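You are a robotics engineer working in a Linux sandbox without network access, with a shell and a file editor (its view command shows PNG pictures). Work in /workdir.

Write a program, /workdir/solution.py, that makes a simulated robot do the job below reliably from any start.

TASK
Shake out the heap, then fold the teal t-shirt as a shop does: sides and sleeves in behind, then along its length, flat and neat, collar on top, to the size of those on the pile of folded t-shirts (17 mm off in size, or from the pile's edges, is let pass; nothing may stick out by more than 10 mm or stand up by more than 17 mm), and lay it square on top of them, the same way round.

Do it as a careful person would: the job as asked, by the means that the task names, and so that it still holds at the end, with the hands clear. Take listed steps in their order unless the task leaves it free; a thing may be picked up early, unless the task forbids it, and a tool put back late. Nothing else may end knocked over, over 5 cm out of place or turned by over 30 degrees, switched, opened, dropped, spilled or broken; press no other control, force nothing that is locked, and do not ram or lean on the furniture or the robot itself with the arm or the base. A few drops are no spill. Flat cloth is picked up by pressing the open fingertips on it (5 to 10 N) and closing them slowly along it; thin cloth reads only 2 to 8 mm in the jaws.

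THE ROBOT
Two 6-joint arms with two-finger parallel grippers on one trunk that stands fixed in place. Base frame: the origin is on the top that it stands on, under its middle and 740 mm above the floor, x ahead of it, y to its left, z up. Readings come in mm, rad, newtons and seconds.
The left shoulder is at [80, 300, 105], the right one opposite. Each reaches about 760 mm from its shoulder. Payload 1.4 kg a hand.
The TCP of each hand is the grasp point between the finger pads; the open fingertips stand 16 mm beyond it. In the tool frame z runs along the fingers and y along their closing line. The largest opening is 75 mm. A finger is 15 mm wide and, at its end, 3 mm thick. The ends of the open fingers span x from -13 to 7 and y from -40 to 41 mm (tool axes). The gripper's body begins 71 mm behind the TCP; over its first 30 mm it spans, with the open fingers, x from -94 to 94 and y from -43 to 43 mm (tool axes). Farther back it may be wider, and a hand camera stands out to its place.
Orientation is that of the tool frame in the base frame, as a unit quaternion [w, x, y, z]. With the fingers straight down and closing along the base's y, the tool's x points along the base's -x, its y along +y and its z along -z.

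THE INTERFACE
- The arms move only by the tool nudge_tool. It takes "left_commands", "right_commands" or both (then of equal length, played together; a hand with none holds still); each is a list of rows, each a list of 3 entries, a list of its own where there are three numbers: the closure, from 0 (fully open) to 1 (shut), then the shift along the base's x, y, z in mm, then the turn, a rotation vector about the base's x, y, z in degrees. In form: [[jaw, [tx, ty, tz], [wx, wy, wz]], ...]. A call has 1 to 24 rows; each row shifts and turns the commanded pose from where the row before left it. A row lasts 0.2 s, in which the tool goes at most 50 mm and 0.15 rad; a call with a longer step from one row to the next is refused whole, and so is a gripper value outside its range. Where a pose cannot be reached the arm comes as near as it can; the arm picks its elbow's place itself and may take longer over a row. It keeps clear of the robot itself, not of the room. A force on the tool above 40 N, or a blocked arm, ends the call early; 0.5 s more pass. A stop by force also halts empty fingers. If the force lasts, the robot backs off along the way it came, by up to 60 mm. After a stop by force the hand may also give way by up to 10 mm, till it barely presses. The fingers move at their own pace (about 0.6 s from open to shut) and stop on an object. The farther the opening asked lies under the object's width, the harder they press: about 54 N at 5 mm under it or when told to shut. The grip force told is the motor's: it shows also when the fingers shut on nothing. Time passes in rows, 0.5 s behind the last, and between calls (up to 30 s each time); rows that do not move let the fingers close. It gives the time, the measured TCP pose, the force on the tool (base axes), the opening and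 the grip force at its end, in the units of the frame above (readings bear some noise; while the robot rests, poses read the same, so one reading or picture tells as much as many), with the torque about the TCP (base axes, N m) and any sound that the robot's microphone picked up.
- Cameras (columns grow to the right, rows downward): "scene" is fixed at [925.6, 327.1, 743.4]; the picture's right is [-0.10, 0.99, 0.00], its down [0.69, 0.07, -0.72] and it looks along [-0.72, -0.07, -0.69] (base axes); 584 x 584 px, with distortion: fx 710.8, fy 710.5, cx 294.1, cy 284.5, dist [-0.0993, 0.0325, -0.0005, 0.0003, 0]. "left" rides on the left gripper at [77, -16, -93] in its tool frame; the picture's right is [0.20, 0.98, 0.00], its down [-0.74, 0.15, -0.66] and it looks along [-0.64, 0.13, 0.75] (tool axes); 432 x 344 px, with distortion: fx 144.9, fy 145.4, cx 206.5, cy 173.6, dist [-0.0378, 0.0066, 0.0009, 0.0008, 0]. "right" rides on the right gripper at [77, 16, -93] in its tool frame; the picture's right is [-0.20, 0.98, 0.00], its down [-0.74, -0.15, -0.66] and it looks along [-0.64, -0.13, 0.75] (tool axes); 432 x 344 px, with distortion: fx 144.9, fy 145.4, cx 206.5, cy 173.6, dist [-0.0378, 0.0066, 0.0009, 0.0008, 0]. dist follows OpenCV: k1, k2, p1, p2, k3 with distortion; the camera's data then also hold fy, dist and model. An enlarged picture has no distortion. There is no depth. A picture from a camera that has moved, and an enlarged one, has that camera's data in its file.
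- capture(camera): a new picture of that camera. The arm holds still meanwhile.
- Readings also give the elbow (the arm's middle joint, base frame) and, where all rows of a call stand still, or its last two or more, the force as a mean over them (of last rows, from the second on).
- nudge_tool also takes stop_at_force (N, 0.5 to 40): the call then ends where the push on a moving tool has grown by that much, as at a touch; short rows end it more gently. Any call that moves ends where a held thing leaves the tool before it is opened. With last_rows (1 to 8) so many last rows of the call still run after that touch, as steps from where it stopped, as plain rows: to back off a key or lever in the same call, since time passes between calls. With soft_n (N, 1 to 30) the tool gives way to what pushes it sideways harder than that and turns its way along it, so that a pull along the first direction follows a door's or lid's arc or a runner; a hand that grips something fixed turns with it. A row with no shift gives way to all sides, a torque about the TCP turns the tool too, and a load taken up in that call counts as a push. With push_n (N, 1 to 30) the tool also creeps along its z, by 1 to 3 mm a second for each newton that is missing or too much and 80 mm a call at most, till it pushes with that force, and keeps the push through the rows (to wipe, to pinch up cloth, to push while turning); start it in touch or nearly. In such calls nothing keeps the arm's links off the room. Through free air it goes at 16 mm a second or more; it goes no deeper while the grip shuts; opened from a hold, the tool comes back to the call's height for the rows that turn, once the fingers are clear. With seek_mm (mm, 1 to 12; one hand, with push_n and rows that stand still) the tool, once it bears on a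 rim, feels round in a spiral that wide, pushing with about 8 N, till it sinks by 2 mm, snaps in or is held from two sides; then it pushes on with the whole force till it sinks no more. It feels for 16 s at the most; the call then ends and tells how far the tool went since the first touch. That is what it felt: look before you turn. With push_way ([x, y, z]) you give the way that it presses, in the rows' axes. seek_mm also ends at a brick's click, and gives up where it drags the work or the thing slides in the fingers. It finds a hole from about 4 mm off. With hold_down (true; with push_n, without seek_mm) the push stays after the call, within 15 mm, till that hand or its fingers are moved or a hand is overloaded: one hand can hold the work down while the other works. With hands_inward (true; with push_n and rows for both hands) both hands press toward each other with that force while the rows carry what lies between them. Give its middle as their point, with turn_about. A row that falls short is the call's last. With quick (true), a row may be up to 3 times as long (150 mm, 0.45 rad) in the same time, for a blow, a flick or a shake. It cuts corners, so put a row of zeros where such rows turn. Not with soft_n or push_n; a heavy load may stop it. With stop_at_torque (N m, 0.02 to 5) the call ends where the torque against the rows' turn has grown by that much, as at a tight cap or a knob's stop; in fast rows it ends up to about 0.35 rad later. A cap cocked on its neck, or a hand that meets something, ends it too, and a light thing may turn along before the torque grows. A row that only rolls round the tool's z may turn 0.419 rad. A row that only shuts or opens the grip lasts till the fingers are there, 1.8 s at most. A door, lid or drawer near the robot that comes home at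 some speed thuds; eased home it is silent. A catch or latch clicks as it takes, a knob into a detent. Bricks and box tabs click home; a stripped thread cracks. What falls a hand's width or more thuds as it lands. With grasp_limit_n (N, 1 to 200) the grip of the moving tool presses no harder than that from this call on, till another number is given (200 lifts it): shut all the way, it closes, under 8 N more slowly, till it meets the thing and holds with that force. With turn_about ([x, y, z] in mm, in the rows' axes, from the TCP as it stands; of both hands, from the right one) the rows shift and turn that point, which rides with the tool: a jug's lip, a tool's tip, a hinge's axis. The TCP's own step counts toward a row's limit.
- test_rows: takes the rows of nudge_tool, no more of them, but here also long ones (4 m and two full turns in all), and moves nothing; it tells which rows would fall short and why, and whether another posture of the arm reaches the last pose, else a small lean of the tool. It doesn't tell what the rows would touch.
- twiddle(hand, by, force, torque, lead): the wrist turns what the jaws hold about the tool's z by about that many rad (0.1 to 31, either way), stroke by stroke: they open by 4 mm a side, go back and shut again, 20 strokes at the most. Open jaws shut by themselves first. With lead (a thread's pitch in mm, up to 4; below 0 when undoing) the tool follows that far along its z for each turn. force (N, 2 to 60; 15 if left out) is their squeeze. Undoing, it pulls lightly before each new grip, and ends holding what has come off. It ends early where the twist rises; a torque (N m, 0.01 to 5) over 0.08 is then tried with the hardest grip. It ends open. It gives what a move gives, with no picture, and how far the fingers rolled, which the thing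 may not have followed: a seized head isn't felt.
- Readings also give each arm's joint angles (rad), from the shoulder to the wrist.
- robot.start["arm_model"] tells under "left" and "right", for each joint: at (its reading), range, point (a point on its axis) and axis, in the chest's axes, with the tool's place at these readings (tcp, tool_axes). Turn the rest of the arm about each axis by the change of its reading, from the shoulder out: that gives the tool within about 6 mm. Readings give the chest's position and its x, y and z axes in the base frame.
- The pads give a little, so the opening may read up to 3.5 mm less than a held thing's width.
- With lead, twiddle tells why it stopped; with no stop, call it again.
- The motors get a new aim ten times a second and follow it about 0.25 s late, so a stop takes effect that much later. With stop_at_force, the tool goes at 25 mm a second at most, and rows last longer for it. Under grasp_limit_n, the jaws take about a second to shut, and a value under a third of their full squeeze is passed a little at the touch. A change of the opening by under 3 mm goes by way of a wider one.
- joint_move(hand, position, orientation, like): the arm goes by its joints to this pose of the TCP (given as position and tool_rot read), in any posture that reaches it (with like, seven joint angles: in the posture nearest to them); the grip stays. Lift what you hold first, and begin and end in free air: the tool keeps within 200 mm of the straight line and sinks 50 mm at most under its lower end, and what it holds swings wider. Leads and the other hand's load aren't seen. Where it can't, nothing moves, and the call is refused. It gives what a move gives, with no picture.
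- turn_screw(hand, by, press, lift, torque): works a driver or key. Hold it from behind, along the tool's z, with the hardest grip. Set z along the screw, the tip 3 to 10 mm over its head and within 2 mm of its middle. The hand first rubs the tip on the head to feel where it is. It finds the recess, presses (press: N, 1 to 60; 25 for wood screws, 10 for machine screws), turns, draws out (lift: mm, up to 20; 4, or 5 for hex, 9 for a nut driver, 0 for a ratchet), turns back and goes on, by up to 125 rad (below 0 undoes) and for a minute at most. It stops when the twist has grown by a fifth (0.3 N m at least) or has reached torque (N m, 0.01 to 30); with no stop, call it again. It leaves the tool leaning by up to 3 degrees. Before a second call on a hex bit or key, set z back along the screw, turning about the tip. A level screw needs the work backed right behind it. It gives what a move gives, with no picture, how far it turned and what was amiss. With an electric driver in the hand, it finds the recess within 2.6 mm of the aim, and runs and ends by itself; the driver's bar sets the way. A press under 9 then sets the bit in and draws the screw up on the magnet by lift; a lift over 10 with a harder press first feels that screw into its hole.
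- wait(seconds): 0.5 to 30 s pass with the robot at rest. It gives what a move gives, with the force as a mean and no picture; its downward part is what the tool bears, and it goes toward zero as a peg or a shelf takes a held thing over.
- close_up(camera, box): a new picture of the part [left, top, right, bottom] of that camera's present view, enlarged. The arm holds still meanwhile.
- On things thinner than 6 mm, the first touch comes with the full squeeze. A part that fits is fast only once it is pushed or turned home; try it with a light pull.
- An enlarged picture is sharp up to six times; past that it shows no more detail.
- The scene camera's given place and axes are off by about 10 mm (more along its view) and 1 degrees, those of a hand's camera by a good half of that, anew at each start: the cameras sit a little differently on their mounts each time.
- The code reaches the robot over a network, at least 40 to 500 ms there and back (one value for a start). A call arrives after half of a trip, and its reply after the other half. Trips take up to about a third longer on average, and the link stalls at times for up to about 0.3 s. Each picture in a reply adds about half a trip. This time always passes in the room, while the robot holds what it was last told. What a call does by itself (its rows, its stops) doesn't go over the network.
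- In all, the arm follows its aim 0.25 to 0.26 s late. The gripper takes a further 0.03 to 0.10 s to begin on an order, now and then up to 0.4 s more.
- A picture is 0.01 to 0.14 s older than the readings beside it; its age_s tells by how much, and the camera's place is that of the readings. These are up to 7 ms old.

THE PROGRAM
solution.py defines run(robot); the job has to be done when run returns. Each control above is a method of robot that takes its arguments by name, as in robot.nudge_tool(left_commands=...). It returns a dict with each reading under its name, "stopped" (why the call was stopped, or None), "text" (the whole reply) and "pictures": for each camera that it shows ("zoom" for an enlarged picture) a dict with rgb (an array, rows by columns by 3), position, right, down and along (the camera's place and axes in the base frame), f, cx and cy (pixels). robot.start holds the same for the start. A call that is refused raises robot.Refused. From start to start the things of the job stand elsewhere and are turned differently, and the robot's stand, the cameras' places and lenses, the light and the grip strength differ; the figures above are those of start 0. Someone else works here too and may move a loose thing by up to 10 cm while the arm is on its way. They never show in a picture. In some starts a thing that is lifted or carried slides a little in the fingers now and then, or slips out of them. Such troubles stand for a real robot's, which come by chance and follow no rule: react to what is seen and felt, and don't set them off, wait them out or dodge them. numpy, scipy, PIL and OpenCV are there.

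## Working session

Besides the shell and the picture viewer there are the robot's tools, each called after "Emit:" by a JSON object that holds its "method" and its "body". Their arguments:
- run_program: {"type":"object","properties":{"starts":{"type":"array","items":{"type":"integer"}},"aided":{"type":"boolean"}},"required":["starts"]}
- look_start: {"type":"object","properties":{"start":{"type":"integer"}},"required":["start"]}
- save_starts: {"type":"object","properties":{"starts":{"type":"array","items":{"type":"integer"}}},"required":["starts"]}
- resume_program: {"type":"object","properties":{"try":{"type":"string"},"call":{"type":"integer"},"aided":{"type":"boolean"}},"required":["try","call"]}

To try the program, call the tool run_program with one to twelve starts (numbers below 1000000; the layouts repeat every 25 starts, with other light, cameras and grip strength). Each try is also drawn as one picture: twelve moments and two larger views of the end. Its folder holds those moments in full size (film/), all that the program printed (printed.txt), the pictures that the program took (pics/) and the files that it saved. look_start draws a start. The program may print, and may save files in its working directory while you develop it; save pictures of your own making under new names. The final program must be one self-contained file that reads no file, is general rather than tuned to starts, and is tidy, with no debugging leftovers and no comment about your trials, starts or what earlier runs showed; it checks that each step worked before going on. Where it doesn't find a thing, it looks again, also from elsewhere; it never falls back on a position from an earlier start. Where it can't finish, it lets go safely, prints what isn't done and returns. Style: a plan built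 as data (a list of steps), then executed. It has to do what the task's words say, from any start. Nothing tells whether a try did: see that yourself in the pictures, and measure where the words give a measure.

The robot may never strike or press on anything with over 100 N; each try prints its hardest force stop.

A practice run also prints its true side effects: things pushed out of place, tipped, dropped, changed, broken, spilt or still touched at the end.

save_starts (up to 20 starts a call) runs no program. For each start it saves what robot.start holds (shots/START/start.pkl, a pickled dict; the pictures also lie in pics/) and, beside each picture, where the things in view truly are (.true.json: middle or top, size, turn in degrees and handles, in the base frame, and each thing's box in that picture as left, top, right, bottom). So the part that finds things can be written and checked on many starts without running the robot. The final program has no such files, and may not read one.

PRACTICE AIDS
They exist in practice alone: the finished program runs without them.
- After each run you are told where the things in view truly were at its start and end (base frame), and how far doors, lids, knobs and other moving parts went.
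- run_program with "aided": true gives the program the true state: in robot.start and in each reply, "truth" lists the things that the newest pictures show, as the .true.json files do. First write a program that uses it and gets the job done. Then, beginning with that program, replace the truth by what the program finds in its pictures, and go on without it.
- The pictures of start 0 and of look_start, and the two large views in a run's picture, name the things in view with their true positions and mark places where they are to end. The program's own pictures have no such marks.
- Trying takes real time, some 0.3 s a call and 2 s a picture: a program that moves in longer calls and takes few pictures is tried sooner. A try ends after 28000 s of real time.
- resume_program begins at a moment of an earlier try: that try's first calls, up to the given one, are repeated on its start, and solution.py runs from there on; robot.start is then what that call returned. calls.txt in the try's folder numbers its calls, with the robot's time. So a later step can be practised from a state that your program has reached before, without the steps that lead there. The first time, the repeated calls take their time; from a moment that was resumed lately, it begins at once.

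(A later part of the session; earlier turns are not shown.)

```bash
cd /workdir; ls; ls runs | tail -8; ls dev; cat dev/kin.py; cat dev/bot3.py; cat solution.py
```

```text
dev
pics
runs
shots
solution.py
start0
020_start8
021_start8
022_start8
023_start8
024_start8
025_start8
026_start8
027_start8
__pycache__
bot2.py
bot3.py
fitcol.py
geo.py
jerr.py
kin.py
m1.png
manh.py
mock.py
mont.py
rect.py
see.py
survey_search.py
t1.py
import numpy as np, math, time, pickle
from scipy.spatial.transform import Rotation as Rot
R0=np.diag([-1.,1,-1])
def rz(a): c,s=math.cos(a),math.sin(a); return np.array([[c,-s,0],[s,c,0],[0,0,1.]])
def ry(a): c,s=math.cos(a),math.sin(a); return np.array([[c,0,s],[0,1,0],[-s,0,c]])
def rx(a): c,s=math.cos(a),math.sin(a); return np.array([[1,0,0],[0,c,-s],[0,s,c]])
def ori(yaw,tilt,roll=0): return rz(math.radians(yaw))@ry(-math.radians(tilt))@R0@rz(math.radians(roll))
def quat(q): return Rot.from_quat([q[1],q[2],q[3],q[0]]).as_matrix()
L1,L2,L3,LT,OFF,BEND=264.0,252.25,74.0,166.0,44.5,0.2403
LO=np.array([-2.58,-0.75,0.035,-1.536,-1.535,-2.059]); HI=np.array([2.58,2.059,3.054,1.536,1.535,2.059])
BASE={'left':np.array([60.,300,105]),'right':np.array([60.,-300,105])}
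def fk(side,q,links=False):
    A=rz(q[0]); b=BASE[side]
    s=b+A@[20,0,0]; e=s+A@ry(q[1])@[0,0,L1]; w=e+A@ry(q[1]+q[2]-BEND)@[0,0,L2]
    B=A@ry(q[1]+q[2]+q[3]); c=w+B@[0,0,L3]
    R=B@rx(q[4])@rz(q[5]); p=c+R@[OFF,0,LT]
    return (p,R,[s,e,w,c]) if links else (p,R)
def ik(side,p,R):
    c=np.asarray(p,float)-R@[OFF,0,LT]-BASE[side]
    q0=math.atan2(c[1],c[0]); M=rz(-q0)@R
    phi=math.atan2(M[0,2],M[2,2])
    if phi<-0.8: phi+=2*math.pi
    N=ry(-phi)@M
    q4=math.atan2(-N[1,2],N[2,2]); q5=math.atan2(-N[0,1],N[0,0])
    r=math.hypot(c[0],c[1])-20-L3*math.sin(phi); z=c[2]-L3*math.cos(phi)
    d=math.hypot(r,z); k=(d*d-L1*L1-L2*L2)/(2*L1*L2)
    if abs(k)>1: return None
    g=math.acos(k); q1=math.atan2(r,z)-math.atan2(L2*math.sin(g),L1+L2*math.cos(g))
    return np.array([q0,q1,g+BEND,phi-q1-g-BEND,q4,q5])
def margin(q):
    if q is None: return -1
    return min((q-LO).min(),(HI-q).min(),q[2]-BEND-0.2)
def joints(side,r):
    a=r[side+'_joint angles']; s=-1 if side=='left' else 1
    return np.array([s*a[0],a[1],a[3],a[4],s*(a[5]-math.pi/2),s*a[6]])
def say(*a):
    with open('log.txt','a') as f: print(*a,file=f)
class Bot:
    def __init__(s,robot,cmd=None):
        s.robot=robot; s.last=robot.start; s.log=[]; s.truth=robot.start.get('truth')
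        if 'left_position' not in s.last: s.last=robot.wait(seconds=0.5)
        s.cmd=cmd or {h:s.read(h) for h in BASE}
        s.jaw={h:0.0 if s.last[h+'_opening']>60 else 1.0 for h in BASE}
    def read(s,h): return np.array(s.last[h+'_position']),quat(s.last[h+'_tool_rot'])
    def teal(s):
        for t in s.truth or []:
            if 'teal' in t['name']: return t
    def play(s,paths,tag='',**k):
        "paths: hand -> list of (p,R,jaw)"
        n=max(len(v) for v in paths.values())
        for a in range(0,n,24):
            args={}
            for h,v in paths.items():
                v=(list(v)+[v[-1]]*n)[:n][a:a+24]; rows=[]; p0,Ra=s.cmd[h]
                for p,R,j in v:
                    rows.append([float(j),[float(x) for x in p-p0],[float(x) for x in Rot.from_matrix(R@Ra.T).as_rotvec(degrees=True)]]); p0,Ra=p,R
                args[h+'_commands']=rows; s.cmd[h]=(np.array(p0,float),Ra); s.jaw[h]=j
            t=time.time(); r=s.robot.nudge_tool(**args,**k); s.last=r; s.truth=r.get('truth',s.truth)
            extra=[l for l in r['text'].split('\n') if not any(l.startswith(x) for x in('left_','right_','time_s','chest','left joints','right joints'))]
            msg=f"{tag} t={r['time_s']} real={time.time()-t:.1f}"
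            for h in paths:
                p,R=s.read(h); msg+=f" | {h} {p} err {(p-s.cmd[h][0]).round(1)} {Rot.from_matrix(R@s.cmd[h][1].T).as_rotvec(degrees=True).round(1)} F {r[h+'_force']} op {r[h+'_opening']}"
            say(msg,r['stopped'] or '',extra or '')
            s.log.append({x:y for x,y in r.items() if x!='pictures'}|{'cmd':dict(s.cmd),'tag':tag})
            if r['stopped'] or 'out of reach' in r['text'] or 'push_n' in k:
                for h in paths: s.cmd[h]=s.read(h)
                if r['stopped']: break
        return r
    def line(s,h,p,R=None,jaw=None,step=40,n=None,start=None):
        p0,Ra=start or s.cmd[h]; R=Ra if R is None else R; p=np.array(p,float); jaw=s.jaw[h] if jaw is None else jaw
        w=Rot.from_matrix(R@Ra.T).as_rotvec()
        n=n or max(1,math.ceil(np.linalg.norm(p-p0)/step),math.ceil(np.linalg.norm(w)/0.14))
        out=[(p0+(p-p0)*t,Rot.from_rotvec(w*t).as_matrix()@Ra,jaw) for t in np.arange(1,n+1)/n]
        m=min(margin(ik(h,a,b)) for a,b,_ in out)
        if m<0: print('!!! line out of reach',h,p,m)
        return out
    def jline(s,h,p,R,jaw=None,step=45):
        jaw=s.jaw[h] if jaw is None else jaw
        qa=ik(h,*s.cmd[h]); qb=ik(h,p,R); assert margin(qb)>0,(h,p,qb)
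        n=1
        while True:
            P=[fk(h,qa+(qb-qa)*t) for t in np.arange(n+1)/n]
            if all(np.linalg.norm(b[0]-a[0])<step and Rot.from_matrix(b[1]@a[1].T).magnitude()<0.145 for a,b in zip(P,P[1:])): return [(a,b,jaw) for a,b in P[1:]]
            n+=1
    def go(s,h,p,R=None,jaw=None,step=40,n=None,**k): return s.play({h:s.line(h,p,R,jaw,step,n)},'go',**k)
    def jgo(s,h,p,R,jaw=None,**k): return s.play({h:s.jline(h,p,R,jaw)},'jgo',**k)
    def grip(s,h,j,**k): return s.play({h:[(*s.cmd[h],j)]},'grip',**k)
    def pic(s,c):
        r=s.robot.capture(camera=c); s.truth=r.get('truth',s.truth); return r['pictures'][c]
    def save(s): pickle.dump({'log':s.log,'cmd':s.cmd},open('log.pkl','wb'))
def azim(h,p): d=np.asarray(p)[:2]-BASE[h][:2]; return math.degrees(math.atan2(d[1],d[0]))
def radial(h,p,lo=0,m=0.06,roll=0):
    for t in range(lo,170,2):
        R=ori(azim(h,p),t,roll)
        if margin(ik(h,p,R))>m: return R

SV={'left':[0.1,-0.21,1.16,1.44,0.2,-1.95],'right':[1.1,0.08,0.7,1.44,0.3,-1.95]}
PARK={'left':[0.3,-0.4,1.3,1.3,0,0],'right':[-0.2,-0.4,1.3,1.3,0,0]}
def J(b,h,q,**k): return b.jgo(h,*fk(h,np.array(q)),**k)
def info(b): t=b.teal(); say('   ',t['own_corners'],t['neck'],t['lies_open'],t['top_z'])
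def via(b,h,pts,step=40,jaw=None):
    out=[]; st=b.cmd[h]
    for p in pts:
        if not isinstance(p,tuple): p=(np.array(p,float),radial(h,p))
        a=b.jline(h,*p,jaw=jaw,step=step) if 0 else b.line(h,p[0],p[1],jaw,step,start=st); out+=a; st=a[-1][:2]
    return out
def track(b,h,P,jaw=None,lo=0):
    jaw=b.jaw[h] if jaw is None else jaw
    out=[]
    for p in P:
        p=np.array(p,float)
        for t in np.arange(lo,170,.5):
            R=ori(azim(h,p),t)
            if margin(ik(h,p,R))>0.07: break
        out.append((p,R,jaw))
    return out
def poly(pts,n):
    pts=np.array(pts,float); d=np.r_[0,np.cumsum(np.linalg.norm(np.diff(pts,axis=0),axis=1))]
    t=np.linspace(0,d[-1],n+1)[1:]; return np.stack([np.interp(t,d,pts[:,i]) for i in range(3)],1)
def pinch(b,h,q,R=None,jaw=0,look=True):
    p=np.array([q[0],q[1],70.]); R=radial(h,p,0) if R is None else R; b.jgo(h,p,R,jaw=jaw)
    if look: b.pic(h)
    b.go(h,[q[0],q[1],20],R)
    b.play({h:[(*b.cmd[h],j) for j in(jaw,1)]},'pinch',push_n=6,push_way=[0,0,-1])
def zoom(b,c,P,pad=10):
    from geo import project
    d=b.pic(c); uv=project(d,np.array(P,float)); lo=uv.min(0)-pad; hi=uv.max(0)+pad
    H,W=d['rgb'].shape[:2]
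    return b.robot.close_up(camera=c,box=[int(max(0,lo[0])),int(max(0,lo[1])),int(min(W,hi[0])),int(min(H,hi[1]))])['pictures']['zoom']
def both(b,f,tag='both',**k): return b.play({h:f(h) for h in BASE},tag,**k)
def up(b,hs,dz=70): b.play({h:b.line(h,b.cmd[h][0]+[0,0,dz],radial(h,b.cmd[h][0]+[0,0,dz]),n=3) for h in hs},'up')
from kin import *
from geo import project
np.set_printoptions(linewidth=220,suppress=True)
DEAD=np.array([.008,.012,.017,.018,.012,.02]); SAG=np.array([0,-.002,.005,0,0,0])
HANDS=('left','right')
def wxyz(R): x,y,z,w=Rot.from_matrix(R).as_quat(); return [float(w),float(x),float(y),float(z)]
def like(h,q): s=-1 if h=='left' else 1; return [float(v) for v in(s*q[0],q[1],0,q[2],q[3],s*q[4]+math.pi/2,s*q[5])]
def wrap(a,m=360): return (a+m/2)%m-m/2
def lean(h,p,yaw=None,m=0.09):
    "joints for the least outward lean that reaches p; yaw = heading of the hand"
    az=azim(h,p); roll=0 if yaw is None else np.clip(wrap(az-yaw),-108,108)
    for t in np.arange(0,170,1.):
        q=ik(h,p,ori(az,t,roll))
        if margin(q)>m: return q
    raise ValueError(f'{h} cannot reach {p}')
def level(h,p,yaw=None,m=0.07,top=45):
    "heading and tilt with a level closing line, heading as near as can be to yaw (mod 180)"
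    az=azim(h,p); d=0 if yaw is None else wrap(yaw-az,180)
    for k in np.arange(1,-.01,-.1):
        for t in range(0,46,2):
            R=ori(az+d*k,t)
            if all(margin(ik(h,[p[0],p[1],z],R))>m for z in(p[2],p[2]+top)): return az+d*k,t
    raise ValueError(f'{h} cannot pinch at {p}')
RADII=np.array([48,48,48,72,28,28,28,28,28,40,62,25,25,15,22,16,13,12.])
def balls(h,q):
    p,R,(s,e,w,c)=fk(h,q,True); sg=-1 if h=='left' else 1
    return np.vstack([np.linspace(s,e,6)[2:],np.linspace(e,w,7)[1:],c,p+np.array([[0,0,-150],[0,0,-100],[70,0,-90],[-70,0,-90],[0,0,-45],[0,0,0],[85,16*sg,-100]])@R.T])
def gap(A,B): return (np.linalg.norm(A[:,None]-B[None],axis=2)-RADII[:,None]-RADII).min()
def stances(h,p,yaw,top=55):
    "ways to stand at p with a level closing line: (cost, heading, tilt, balls)"
    az=azim(h,p); d=0 if yaw is None else wrap(yaw-az); out=[]
    for e in range(-90,91,10):
        if abs(d+e)>100: continue
        for t in range(0,43,3):
            R=ori(az+d+e,t); Q=[ik(h,[p[0],p[1],p[2]+z],R) for z in(0,top)]
            if min(map(margin,Q))>.06: out.append((abs(e)*(.3 if yaw is None else 1)+.4*t,az+d+e,t,balls(h,Q[0]),balls(h,Q[1])))
    if not out: raise ValueError(f'{h} cannot pinch at {p}')
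    return sorted(out,key=lambda v:v[0])
def choose(T,z):
    S={h:stances(h,[q[0],q[1],z],yaw) for h,(q,yaw) in T.items()}
    if len(S)==1: return {h:v[0][1:3] for h,v in S.items()}
    best=(1e9,)
    for a in S['left'][:150]:
        for c in S['right'][:150]:
            if a[0]+c[0]>=best[0]: break
            g=min(gap(a[3],c[3]),gap(a[4],c[4])); v=a[0]+c[0]+1.5*max(0,70-g)
            if v<best[0]: best=(v,a,c,g)
    say('  gap',round(best[3]))
    return {'left':best[1][1:3],'right':best[2][1:3]}
def least(h,p,roll,lo=0):
    az=azim(h,p)
    for t in range(lo,170):
        q=ik(h,p,ori(az,t,roll))
        if margin(q)>.09: return t,q
    return None,None
class Stop(Exception): pass
class B3:
    def __init__(s,robot):
        s.robot=robot; s.truth=robot.start.get('truth'); s.last=robot.start; s.log=[]
        if 'left_position' not in s.last: s.last=robot.wait(seconds=.5)
        s.q={h:joints(h,s.last) for h in BASE}; s.cmd={h:s.q[h].copy() for h in BASE}; s.dir={h:np.zeros(6) for h in BASE}
        s.jaw={h:1.0 if s.last[h+'_gripper_force']>10 else min(1,max(0,1-s.last[h+'_opening']/75)) for h in BASE}
        s.yaw={h:None for h in BASE}
    def sync(s):
        for h in HANDS: s.jump(h,np.clip(s.q[h]+[0,-.02,0,0,0,0],LO+.03,HI-.03))
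    def teal(s): return next((t for t in s.truth or [] if 'teal' in t['name']),None)
    def pose(s,h): return fk(h,s.q[h])
    def pos(s,h): return fk(h,s.q[h])[0]
    def at(s,h): return np.array(s.last[h+'_position'])
    def note(s,r,hs,tag,t):
        s.last=r; s.truth=r.get('truth',s.truth)
        extra=[l for l in r['text'].split('\n') if not any(l.startswith(x) for x in('left_','right_','time_s','chest','left joints','right joints','hardest','stops so','stopped'))]
        f=lambda v:','.join(str(int(round(x))) for x in v)
        msg=f"{tag} t={r['time_s']} r{time.time()-t:.0f}"
        for h in hs: msg+=f" | {h[0]} {f(s.at(h))} e {f(s.at(h)-s.pos(h))} F {f(r[h+'_force'])} op {r[h+'_opening']}"
        say(msg,r['stopped'] or '',extra or '')
        s.log.append({x:y for x,y in r.items() if x!='pictures'}|{'q':dict(s.q),'cmd':dict(s.cmd),'tag':tag})
    def jump(s,h,q):
        q=np.array(q,float); s.dir[h]=np.zeros(6); p,R=fk(h,q); t=time.time()
        r=s.robot.joint_move(hand=h,position=[float(v) for v in p],orientation=wxyz(R),like=like(h,q)); s.q[h]=q; s.cmd[h]=q; s.note(r,[h],'jump',t)
    def play(s,paths,tag='',**k):
        "paths: hand -> list of joints, or of (joints, jaw)"
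        n=max(len(v) for v in paths.values()); C={h:[] for h in paths}; lim=(145,.44) if k.get('quick') else (49,.148)
        prev={h:s.cmd[h] for h in paths}; was={h:joints(h,s.last) for h in paths}
        for i in range(n):
            nxt={}
            for h,v in paths.items():
                q=v[min(i,len(v)-1)]
                if isinstance(q,tuple): q,s.jaw[h]=q
                if q is not s.q[h]: s.dir[h]=np.clip(s.dir[h]+(q-was[h])/.006,-1,1)
                s.q[h]=was[h]=q
                nxt[h]=np.clip(q+DEAD*s.dir[h]-SAG,LO+.01,HI-.01)
            m=1
            def fits(h):
                P=[fk(h,prev[h]+(nxt[h]-prev[h])*u/m) for u in range(m+1)]
                return all(np.linalg.norm(a[0]-b[0])<lim[0] and Rot.from_matrix(b[1]@a[1].T).magnitude()<lim[1] for a,b in zip(P,P[1:]))
            while not all(fits(h) for h in paths): m+=1
            for h in paths: C[h]+=[(prev[h]+(nxt[h]-prev[h])*(u+1)/m,s.jaw[h]) for u in range(m)]
            prev=nxt
        n=len(next(iter(C.values())))
        for a in range(0,n,24):
            args={}
            for h,v in C.items():
                rows=[]; p0,Ra=fk(h,s.cmd[h])
                for c,j in v[a:a+24]:
                    p,R=fk(h,c); rows.append([float(j),[float(x) for x in p-p0],[float(x) for x in Rot.from_matrix(R@Ra.T).as_rotvec(degrees=True)]]); p0,Ra=p,R; s.cmd[h]=c
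                args[h+'_commands']=rows
            t=time.time(); r=s.robot.nudge_tool(**args,**k); s.note(r,paths,tag,t)
            if r['stopped'] or 'out of reach' in r['text'] or 'commanded pose is now' in r['text']:
                for h in paths: s.q[h]=joints(h,r); s.cmd[h]=s.q[h].copy(); s.dir[h]=np.zeros(6)
                s.save(); raise Stop(r['stopped'])
        return r
    def carry(s,P,tag='carry',step=30,yaw=None,n=None,follow=True,**k):
        "P: hand -> waypoints (same count); hands stay in step; yaw: hand -> heading at the end"
        W={h:np.array([s.pos(h)]+list(v),float) for h,v in P.items()}
        d=np.r_[0,np.cumsum(np.max([np.linalg.norm(np.diff(w,axis=0),axis=1) for w in W.values()],0)+1e-6)]
        n=n or math.ceil(d[-1]/step); t=np.linspace(0,d[-1],n+1)[1:]; X={}
        pts={h:np.stack([np.interp(np.r_[0,t],d,w[:,i]) for i in range(3)],1) for h,w in W.items()}
        turn=np.zeros(n+1)
        if len(W)==2 and follow: e=pts['left']-pts['right']; turn=np.degrees(np.unwrap(np.arctan2(e[:,1],e[:,0]))); turn-=turn[0]
        for h,w in W.items():
            y0=s.yaw[h] if s.yaw[h] is not None else azim(h,w[0]); Y=y0+turn+(np.r_[0,t]/d[-1]*(yaw[h]-y0) if yaw else 0); s.yaw[h]=Y[-1]
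            r0=wrap(azim(h,w[0])-y0); A=np.degrees(np.unwrap([math.radians(azim(h,p)) for p in pts[h]]))
            X[h]=[(p,np.clip(r0+(a-A[0])-(y-y0),-108,108)) for p,a,y in zip(pts[h],A,Y)][1:]
            say('  roll',h,round(r0),round(r0+A[-1]-A[0]-Y[-1]+y0))
        paths={h:[] for h in W}; lo={h:round(math.degrees(math.acos(min(1,-s.pose(h)[1][2,2])))) for h in W}
        for i in range(n):
            opts={}
            for h in W:
                o=[least(h,*X[h][i],max(0,lo[h]+e)) for e in(-5,0,7)]; o=[v for v in o if v[1] is not None] or [least(h,*X[h][i])]
                if o[0][1] is None: raise ValueError(f'{h} cannot reach {X[h][i]}')
                opts[h]=[(tt,q,balls(h,q)) for tt,q in o]
            if len(W)==2: pick=dict(zip(HANDS,min(((a,c) for a in opts['left'] for c in opts['right']),key=lambda v:v[0][0]+v[1][0]+4*max(0,70-gap(v[0][2],v[1][2])))))
            else: pick={h:o[0] for h,o in opts.items()}
            for h,(tt,q,_) in pick.items(): lo[h]=tt; paths[h].append(q)
        if len(W)==2: say('  gap',round(min(gap(balls('left',a),balls('right',c)) for a,c in zip(paths['left'],paths['right']))))
        return s.play(paths,tag,**k)
    def travel(s,Q,tag='travel'):
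        def tucked(h,q):
            p,R=fk(h,q); a=math.radians(azim(h,p)); r=min(np.hypot(*(p-BASE[h])[:2]),330)
            return least(h,[*(BASE[h][:2]+r*np.array([math.cos(a),math.sin(a)])),max(p[2],150)],math.degrees(q[5]))[1]
        ways={}
        for h in HANDS:
            a=s.q[h]; c=Q.get(h)
            ways[h]=[[a]] if c is None else [[a,c],[a,tucked(h,c),c],[a,tucked(h,a),c],[a,tucked(h,a),tucked(h,c),c]]
            ways[h]=[w for w in ways[h] if all(q is not None for q in w)]
        def spread(w,n=12):
            w=np.array(w); d=np.r_[0,np.cumsum(np.abs(np.diff(w,axis=0)).max(1)+1e-6)]
            return [np.array([np.interp(t,d,w[:,i]) for i in range(6)]) for t in np.linspace(0,d[-1],n+1)],d[-1]
        S={h:[(lambda v:(v[0],v[1],[balls(h,q) for q in v[0]]))(spread(w)) for w in ways[h]] for h in HANDS}
        best=None; n=13; I=list(range(n))
        for a in S['left']:
            for c in S['right']:
                for k,(i,j) in enumerate([(I,I),(I+[n-1]*n,[0]*n+I),([0]*n+I,I+[n-1]*n)]):
                    g=[gap(a[2][x],c[2][y]) for x,y in zip(i,j)]
                    v=(a[1]+c[1] if k else max(a[1],c[1]))+.2*max(0,min(70,g[0],g[-1])-min(g))
                    if best is None or v<best[0]: best=(v,[a[0][x] for x in i],[c[0][y] for y in j],min(g))
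        say('  gap',round(best[3]))
        return s.play({h:[q for q in v[1:]] for h,v in zip(HANDS,best[1:3]) if h in Q},tag)
    def pic(s,c):
        r=s.robot.capture(camera=c); s.truth=r.get('truth',s.truth); return r['pictures'][c]
    def save(s): pickle.dump({'log':s.log},open('log.pkl','wb'))
    def pinch(s,T,jaw=.5,z=0,look=False,deep=8,far=True):
        "T: hand -> (xy, yaw)"
        C=choose(T,z+deep); R={h:ori(*C[h]) for h in T}; at=lambda h,zz:ik(h,[*T[h][0][:2],z+zz],R[h]); say('  stance',{h:np.round(v) for h,v in C.items()})
        Q={}
        for h in T:
            s.yaw[h]=C[h][0]; p=[*T[h][0][:2],z+85]; Q[h]=ik(h,p,R[h]) if margin(ik(h,p,R[h]))>.05 else least(h,p,wrap(azim(h,p)-C[h][0]),C[h][1])[1]
        if far: s.travel(Q,'over')
        s.play({h:[(at(h,63),jaw)] for h in T},'hover')
        if look:
            for h in T: s.pic(h)
        low={h:deep-16+16*math.cos(math.radians(C[h][1]))+13*math.sin(math.radians(C[h][1]))+(3 if h=='right' else 0) for h in T}
        s.play({h:[at(h,zz) for zz in np.r_[50,low[h]+28,np.linspace(low[h]+20,low[h],5)]] for h in T},'down')
        s.floor={h:s.at(h)[2] for h in T}
        s.play({h:[(s.q[h],1)] for h in T},'close')
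        return all(s.last[h+'_opening']>1 for h in T)
    def drop(s,hs,jaw=.6,d=None):
        s.play({h:[(s.q[h],jaw)] for h in hs},'open')
        s.carry({h:[s.pos(h)+(d[h] if d else [0,0,0]),s.pos(h)+(d[h] if d else 0)+[0,0,80]] for h in hs},'up')
    def clear(s):
        s.travel({'right':np.array([0.1,-0.2,1.2,1.3,0,0]),'left':np.array([0.9,-0.15,1.0,1.44,0,0])},'clear'); s.yaw={h:None for h in BASE}
def look(b,P=None):
    P=P or [[x,y,0] for x in(150,620) for y in(-40,480)]
    d=b.scene; uv=project(d,np.array(P,float)); lo=uv.min(0); hi=uv.max(0); H,W=d['rgb'].shape[:2]
    r=b.robot.close_up(camera='scene',box=[int(max(0,lo[0])),int(max(0,lo[1])),int(min(W,hi[0])),int(min(H,hi[1]))]); b.truth=r.get('truth',b.truth); info(b)
def info(b): t=b.teal(); say('   ',str([t['own_corners'],t['neck'],t['corners']]).replace('.0','').replace(' ',''),t['lies_open'],t['top_z'])
import sys,os; sys.path.insert(0,'/workdir/dev')
from bot3 import *
Z=np.array([0,0,1.]); BOX=[[x,y,0] for x in(130,660) for y in(-110,480)]
def frame(deg): a=math.radians(deg); d=np.array([math.cos(a),math.sin(a),0]); return d,np.array([-d[1],d[0],0])
def run(robot):
    b=B3(robot); b.scene=pickle.load(open('/workdir/shots/8/start.pkl','rb'))['pictures']['scene']; b.sync()
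    P={'left':np.array([229,66.]),'right':np.array([570,92.])}
    if not b.pinch({'left':(P['left'],0),'right':(P['right'],30)},jaw=.55): return
    d,w=frame(-75); S={'left':-1,'right':1}; c=np.array([390,215,0.]); at=lambda h,s,z,k=183:c+d*S[h]*k+w*s+Z*z
    b.carry({h:[np.r_[P[h],180]+[0,-20,0],at(h,60,400,175),at(h,170,400)] for h in P},'lift')
    b.carry({h:[at(h,200,340),at(h,-90,70),at(h,-145,24)] for h in P},'lay',step=30)
    b.drop(HANDS,jaw=.5); b.clear(); look(b,BOX)
    t=b.teal(); C=np.array(t['own_corners'],float); N=np.array(t['neck'],float); H=C[:2].mean(0); d,w=frame(math.degrees(math.atan2(*(N-H)[1::-1])))
    far=C[np.argmax(C[:2]@w)]
    P={'left':(far-w*(152+90)+d*13)[:2],'right':(N-w*90-d*16)[:2]}; say(P); a=math.degrees(math.atan2(d[1],d[0]))
    if not b.pinch({'left':(P['left'],a+180),'right':(P['right'],a+180)},jaw=.55): return
    k=np.linalg.norm(P['left']-P['right'])/2+6; d,w=frame(-70); c=np.array([405,215,0.]); at=lambda h,s,z:c+d*S[h]*k+w*s+Z*z
    b.carry({h:[at(h,-60,200),at(h,-110,370)] for h in P},'lift'); look(b,BOX)
    b.carry({h:[at(h,-175,345),at(h,-175,300),at(h,50,70),at(h,88,26)] for h in P},'lay',step=22)
    b.drop(HANDS,jaw=.5); b.clear(); look(b,BOX); b.save()
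```

```bash
cd /workdir; cat dev/geo.py dev/see.py dev/rect.py dev/mock.py; cat shots/8/pics/*scene*.true.json | head -100
```

```text
import numpy as np,cv2,json,pickle
def project(p,P):
    P=np.asarray(P,float)-np.asarray(p['position'])
    z=P@np.asarray(p['along']); zz=np.maximum(z,1e-3)
    x=P@np.asarray(p['right'])/zz; y=P@np.asarray(p['down'])/zz
    d=p.get('dist')
    r2=x*x+y*y
    ok=(z>1)&(r2<(6 if p['f']<300 else 1))
    if d is not None:
        k1,k2,p1,p2,k3=d
        g=1+k1*r2+k2*r2*r2+k3*r2**3
        x,y=x*g+2*p1*x*y+p2*(r2+2*x*x),y*g+p1*(r2+2*y*y)+2*p2*x*y
    u=p['f']*x+p['cx']; v=p.get('fy',p['f'])*y+p['cy']
    return np.stack([np.where(ok,u,-1e4),np.where(ok,v,-1e4)],-1)
def top(p,x0=-300,x1=900,y0=-700,y1=800,s=2.0,z=0,grid=True):
    xs=np.arange(x1,x0,-s); ys=np.arange(y1,y0,-s)
    X,Y=np.meshgrid(xs,ys,indexing='ij')
    uv=project(p,np.stack([X,Y,np.full_like(X,z)],-1)).astype(np.float32)
    im=cv2.remap(np.ascontiguousarray(p['rgb'][...,::-1]),uv[...,0],uv[...,1],cv2.INTER_LINEAR)
    if grid:
        for x in range(int(np.ceil(x0/100))*100,x1+1,100):
            r=int((x1-x)/s); cv2.line(im,(0,r),(im.shape[1],r),(255,255,255) if x==0 else (90,90,90),1); cv2.putText(im,str(x),(2,r-2),0,0.4,(0,255,255),1)
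        for y in range(int(np.ceil(y0/100))*100,y1+1,100):
            c=int((y1-y)/s); cv2.line(im,(c,0),(c,im.shape[0]),(255,255,255) if y==0 else (90,90,90),1); cv2.putText(im,str(y),(c+2,12),0,0.4,(0,255,255),1)
    return im
def loadpic(path):
    p=json.load(open(path[:-4]+'.json')); p['rgb']=cv2.imread(path)[...,::-1].copy()
    for k in('position','right','down','along'): p[k]=np.array(p[k])
    return p
import sys,glob; sys.path.insert(0,'/workdir/dev')
from mont import *
import os
run=sys.argv[1]
d=sorted(glob.glob('/workdir/runs/%s*'%run))[-1] if run!='last' else sorted(glob.glob('/workdir/runs/*'))[-1]
pat=sys.argv[2] if len(sys.argv)>2 else '*'
cols=int(sys.argv[3]) if len(sys.argv)>3 else 3
H=int(sys.argv[4]) if len(sys.argv)>4 else 450
fs=[f for p in pat.split(',') for f in sorted(glob.glob(d+'/pics/'+p+'.png')+glob.glob(d+'/'+p+'.png')+glob.glob(d+'/'+p+'.jpg')) if '/000_' not in f and 'film.png' not in f]
if len(sys.argv)>5:
    a,b=sys.argv[5].split(':'); fs=fs[int(a) if a else None:int(b) if b else None]
ims=[]
for f in fs:
    im=cv2.imread(f); k=H/max(im.shape[:2]); im=cv2.resize(im,None,fx=k,fy=k,interpolation=cv2.INTER_AREA if k<1 else cv2.INTER_CUBIC); ims.append(im)
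h=max(i.shape[0] for i in ims); w=max(i.shape[1] for i in ims)
ims=[cv2.copyMakeBorder(i,0,h-i.shape[0],0,w-i.shape[1],0) for i in ims]
cv2.imwrite('/workdir/dev/m1.png',mont(ims,cols,None,[os.path.basename(f)[:-4] for f in fs])); print(d,len(fs))
# rectified scene zooms of a run (start 8 camera, corrected), with grid
import sys,glob,re,ast; sys.path.insert(0,'/workdir/dev')
from geo import *; from mont import mont
d=sorted(glob.glob('/workdir/runs/%s*'%sys.argv[1]))[-1]; n=int(sys.argv[2]); x0,x1,y0,y1=map(int,sys.argv[3].split(',')); s=float(sys.argv[4]); cols=int(sys.argv[5]) if len(sys.argv)>5 else n
z=float(sys.argv[6]) if len(sys.argv)>6 else 5
fs=sorted(glob.glob(d+'/pics/*zoom.png'))[-n:]; T=[ast.literal_eval(l.split()[0]) for l in open(d+'/log.txt') if l.startswith('    [[[')][-n:]
ims=[]
for f,t in zip(fs,T):
    p=loadpic(f); p['position']=p['position']+OFF if (OFF:=np.array([-13.,-4,0])) is not None else 0
    im=top(p,x0,x1,y0,y1,s,z)
    for q in t[0]+[t[1]]: cv2.circle(im,(int((y1-q[1])/s),int((x1-q[0])/s)),3,(0,0,255),-1)
    ims.append(im)
cv2.imwrite('/workdir/dev/m1.png',mont(ims,cols))
import sys,os,glob,runpy; sys.path.insert(0,'/workdir/dev')
from bot3 import *
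class Mock:
    class Refused(Exception): pass
    def __init__(s,last):
        s.st=pickle.load(open('/workdir/shots/8/start.pkl','rb')); s.r=dict(last); s.r['pictures']=s.st['pictures']; s.start=s.r
        s.p={h:fk(h,joints(h,last)) for h in BASE}
    def out(s):
        r=dict(s.r,text='',stopped=None)
        for h in BASE:
            p,R=s.p[h]; q=ik(h,p,R); assert margin(q)>-.2,(h,p); p=p.copy(); p[2]=max(p[2],18); q2=ik(h,p,R); q=q if q2 is None else q2
            r[h+'_position']=list(p); r[h+'_tool_rot']=wxyz(R); r[h+'_joint angles']=like(h,q); r[h+'_opening']=3.
        return r
    def nudge_tool(s,left_commands=None,right_commands=None,quick=False,**k):
        for h,c in(('left',left_commands),('right',right_commands)):
            for j,d,w in c or []:
                assert 0<=j<=1 and np.linalg.norm(d)<=50*(3 if quick else 1) and np.radians(np.linalg.norm(w))<=.15*(3 if quick else 1),(j,d,w)
                s.p[h]=(s.p[h][0]+d,Rot.from_rotvec(w,degrees=True).as_matrix()@s.p[h][1])
        s.r['time_s']=round(s.r['time_s']+.7+.2*len(left_commands or right_commands),1)
        return s.out()
    def joint_move(s,hand,position,orientation,like=None): s.p[hand]=(np.array(position),quat(orientation)); return s.out()
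    def wait(s,seconds): return s.out()
    def capture(s,camera): return dict(pictures=s.st['pictures'],truth=s.r['truth'])
    def close_up(s,camera,box): return dict(pictures={'zoom':None},truth=s.r['truth'])
d=sorted(glob.glob('/workdir/runs/'+sys.argv[1]+'*'))[0]
import ast,re
if os.path.exists(d+'/log.pkl'): last=pickle.load(open(d+'/log.pkl','rb'))['log'][-1]
os.makedirs('/tmp/mock_start8',exist_ok=True); os.chdir('/tmp/mock_start8'); open('log.txt','w')
runpy.run_path('/workdir/solution.py')['run'](Mock(last)); print('mock ok'); os.system('cut -c1-60 log.txt | tail -n '+(sys.argv[2] if len(sys.argv)>2 else '1'))
{"time_s": 0.0, "things": [{"name": "teal t-shirt", "centre": [490.0, 146.0, 32.0], "corners": [[528.0, 45.0, 2.0], [510.0, 266.0, 4.0], [454.0, 253.0, 4.0], [440.0, 29.0, 8.0]], "top_z": 111.0, "own_corners": [[430.0, 198.0, 1.0], [488.0, 154.0, 1.0], [455.0, 42.0, 1.0], [505.0, 239.0, 1.0]], "lies_open": 0.2, "neck": [533.0, 71.0, 5.0], "box": [137, 366, 281, 460]}, {"name": "folded orange t-shirt", "centre": [278.0, -161.0, 31.0], "size": [189.0, 229.0, 21.0], "yaw": 44.0, "tilt": 0, "foot_top_z": [21.0, 42.0], "box": [-7, 278, 129, 367]}, {"name": "folded blue t-shirt", "centre": [270.0, -155.0, 10.0], "size": [189.0, 229.0, 21.0], "yaw": 42.0, "tilt": 0, "foot_top_z": [-2.0, 22.0], "box": [10, 289, 131, 373]}, {"name": "lid", "centre": [212.0, 622.0, 126.0], "size": [115.0, 115.0, 27.0], "yaw": 45.0, "tilt": 0, "foot_top_z": [112.0, 140.0], "box": [454, 245, 520, 288]}, {"name": "pickle crock", "centre": [212.0, 622.0, 61.0], "size": [111.0, 111.0, 122.0], "yaw": 45.0, "tilt": 0, "foot_top_z": [0.0, 122.0], "box": [447, 269, 515, 340]}, {"name": "stone mortar", "centre": [99.0, 523.0, 45.0], "size": [130.0, 127.0, 90.0], "yaw": 45.0, "tilt": 0, "foot_top_z":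 [0.0, 90.0], "box": [391, 230, 457, 296]}]}
```

View /workdir/start0/pics/000_scene.png

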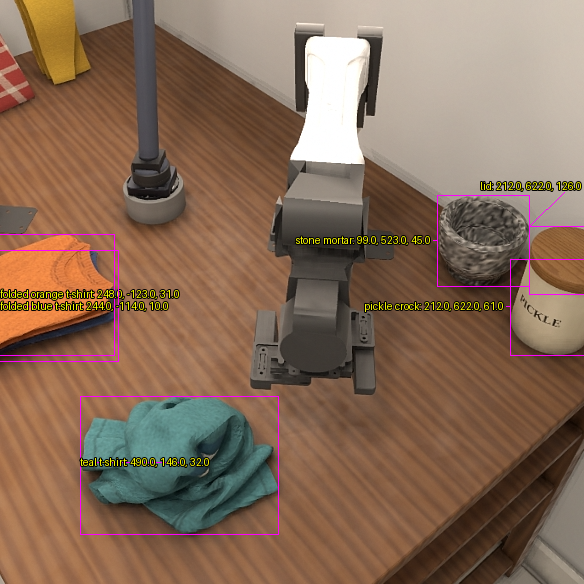

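```bash
cd /workdir; ls runs/027_start8 runs/027_start8/film; cat runs/027_start8/log.txt | cut -c1-200; python dev/rect.py 023 1 130,660,-110,480 1 1
```

```text
runs/027_start8:
calls.txt
film
film.png
log.pkl
log.txt
pics
printed.txt
solution.py

runs/027_start8/film:
00_203s.png
01_203s.png
02_215s.png
03_215s.png
04_215s.png
05_215s.png
06_227s.png
07_227s.png
08_227s.png
09_227s.png
10_235s.png
11_235s.png
jump t=204.3 r1 | l 224,514,385 e 2,2,-2 F 2,0,3 op 30.0  
jump t=205.2 r1 | r 344,-272,355 e 3,1,-4 F 1,0,0 op 29.9  
  gap 70
  stance {'left': array([-45.,  33.]), 'right': array([45., 12.])}
  gap 64
over t=211.1 r6 | l 538,66,90 e -3,-2,5 F 0,-1,1 op 30.0 | r 279,33,85 e -2,3,0 F 0,-1,0 op 29.9  
hover t=212.6 r2 | l 540,65,66 e -1,-3,3 F 0,-1,0 op 33.9 | r 281,32,65 e 0,2,2 F 0,-1,1 op 34.1  
down t=214.7 r6 | l 543,68,20 e 2,0,7 F 0,0,2 op 33.9 | r 283,31,23 e 2,1,10 F 0,1,8 op 34.1  
close t=216.5 r10 | l 544,67,19 e 3,-1,7 F 0,0,2 op 1.1 | r 284,34,22 e 3,4,9 F -1,0,6 op 2.7  
  gap 71
lift t=221.2 r28 | l 575,264,460 e 2,-5,-20 F 2,-1,3 op 1.1 | r 434,12,466 e -2,3,-14 F 2,2,3 op 2.7  
    [[[449,25,435],[595,236,466],[614,246,106],[429,-33,148]],[525,94,53],[[426,-45,164],[625,245,116],[581,278,102],[386,6,137]]] 0.15 477.0
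  gap 73
lay t=227.2 r33 | l 311,402,26 e -3,-5,2 F 1,0,0 op 1.1 | r 177,152,31 e 2,4,7 F -2,-4,1 op 2.7  
open t=228.5 r9 | l 318,407,24 e 4,-1,0 F 2,0,0 op 37.2 | r 177,154,31 e 1,7,7 F 1,1,1 op 37.6  
  gap 77
up t=229.9 r7 | l 320,410,103 e 7,3,-1 F 0,-1,-1 op 37.2 | r 176,150,106 e 1,2,2 F 0,2,3 op 37.6  
  gap 83
clear t=234.1 r5 | l 228,520,390 e -3,4,8 F 1,0,-1 op 37.2 | r 346,-273,360 e -3,-2,6 F 0,0,2 op 37.6  
    [[[169,134,8],[290,381,8],[633,277,21],[447,30,1]],[613,83,8],[[545,6,1],[641,298,15],[295,402,7],[169,134,8]]] 0.83 27.0
```

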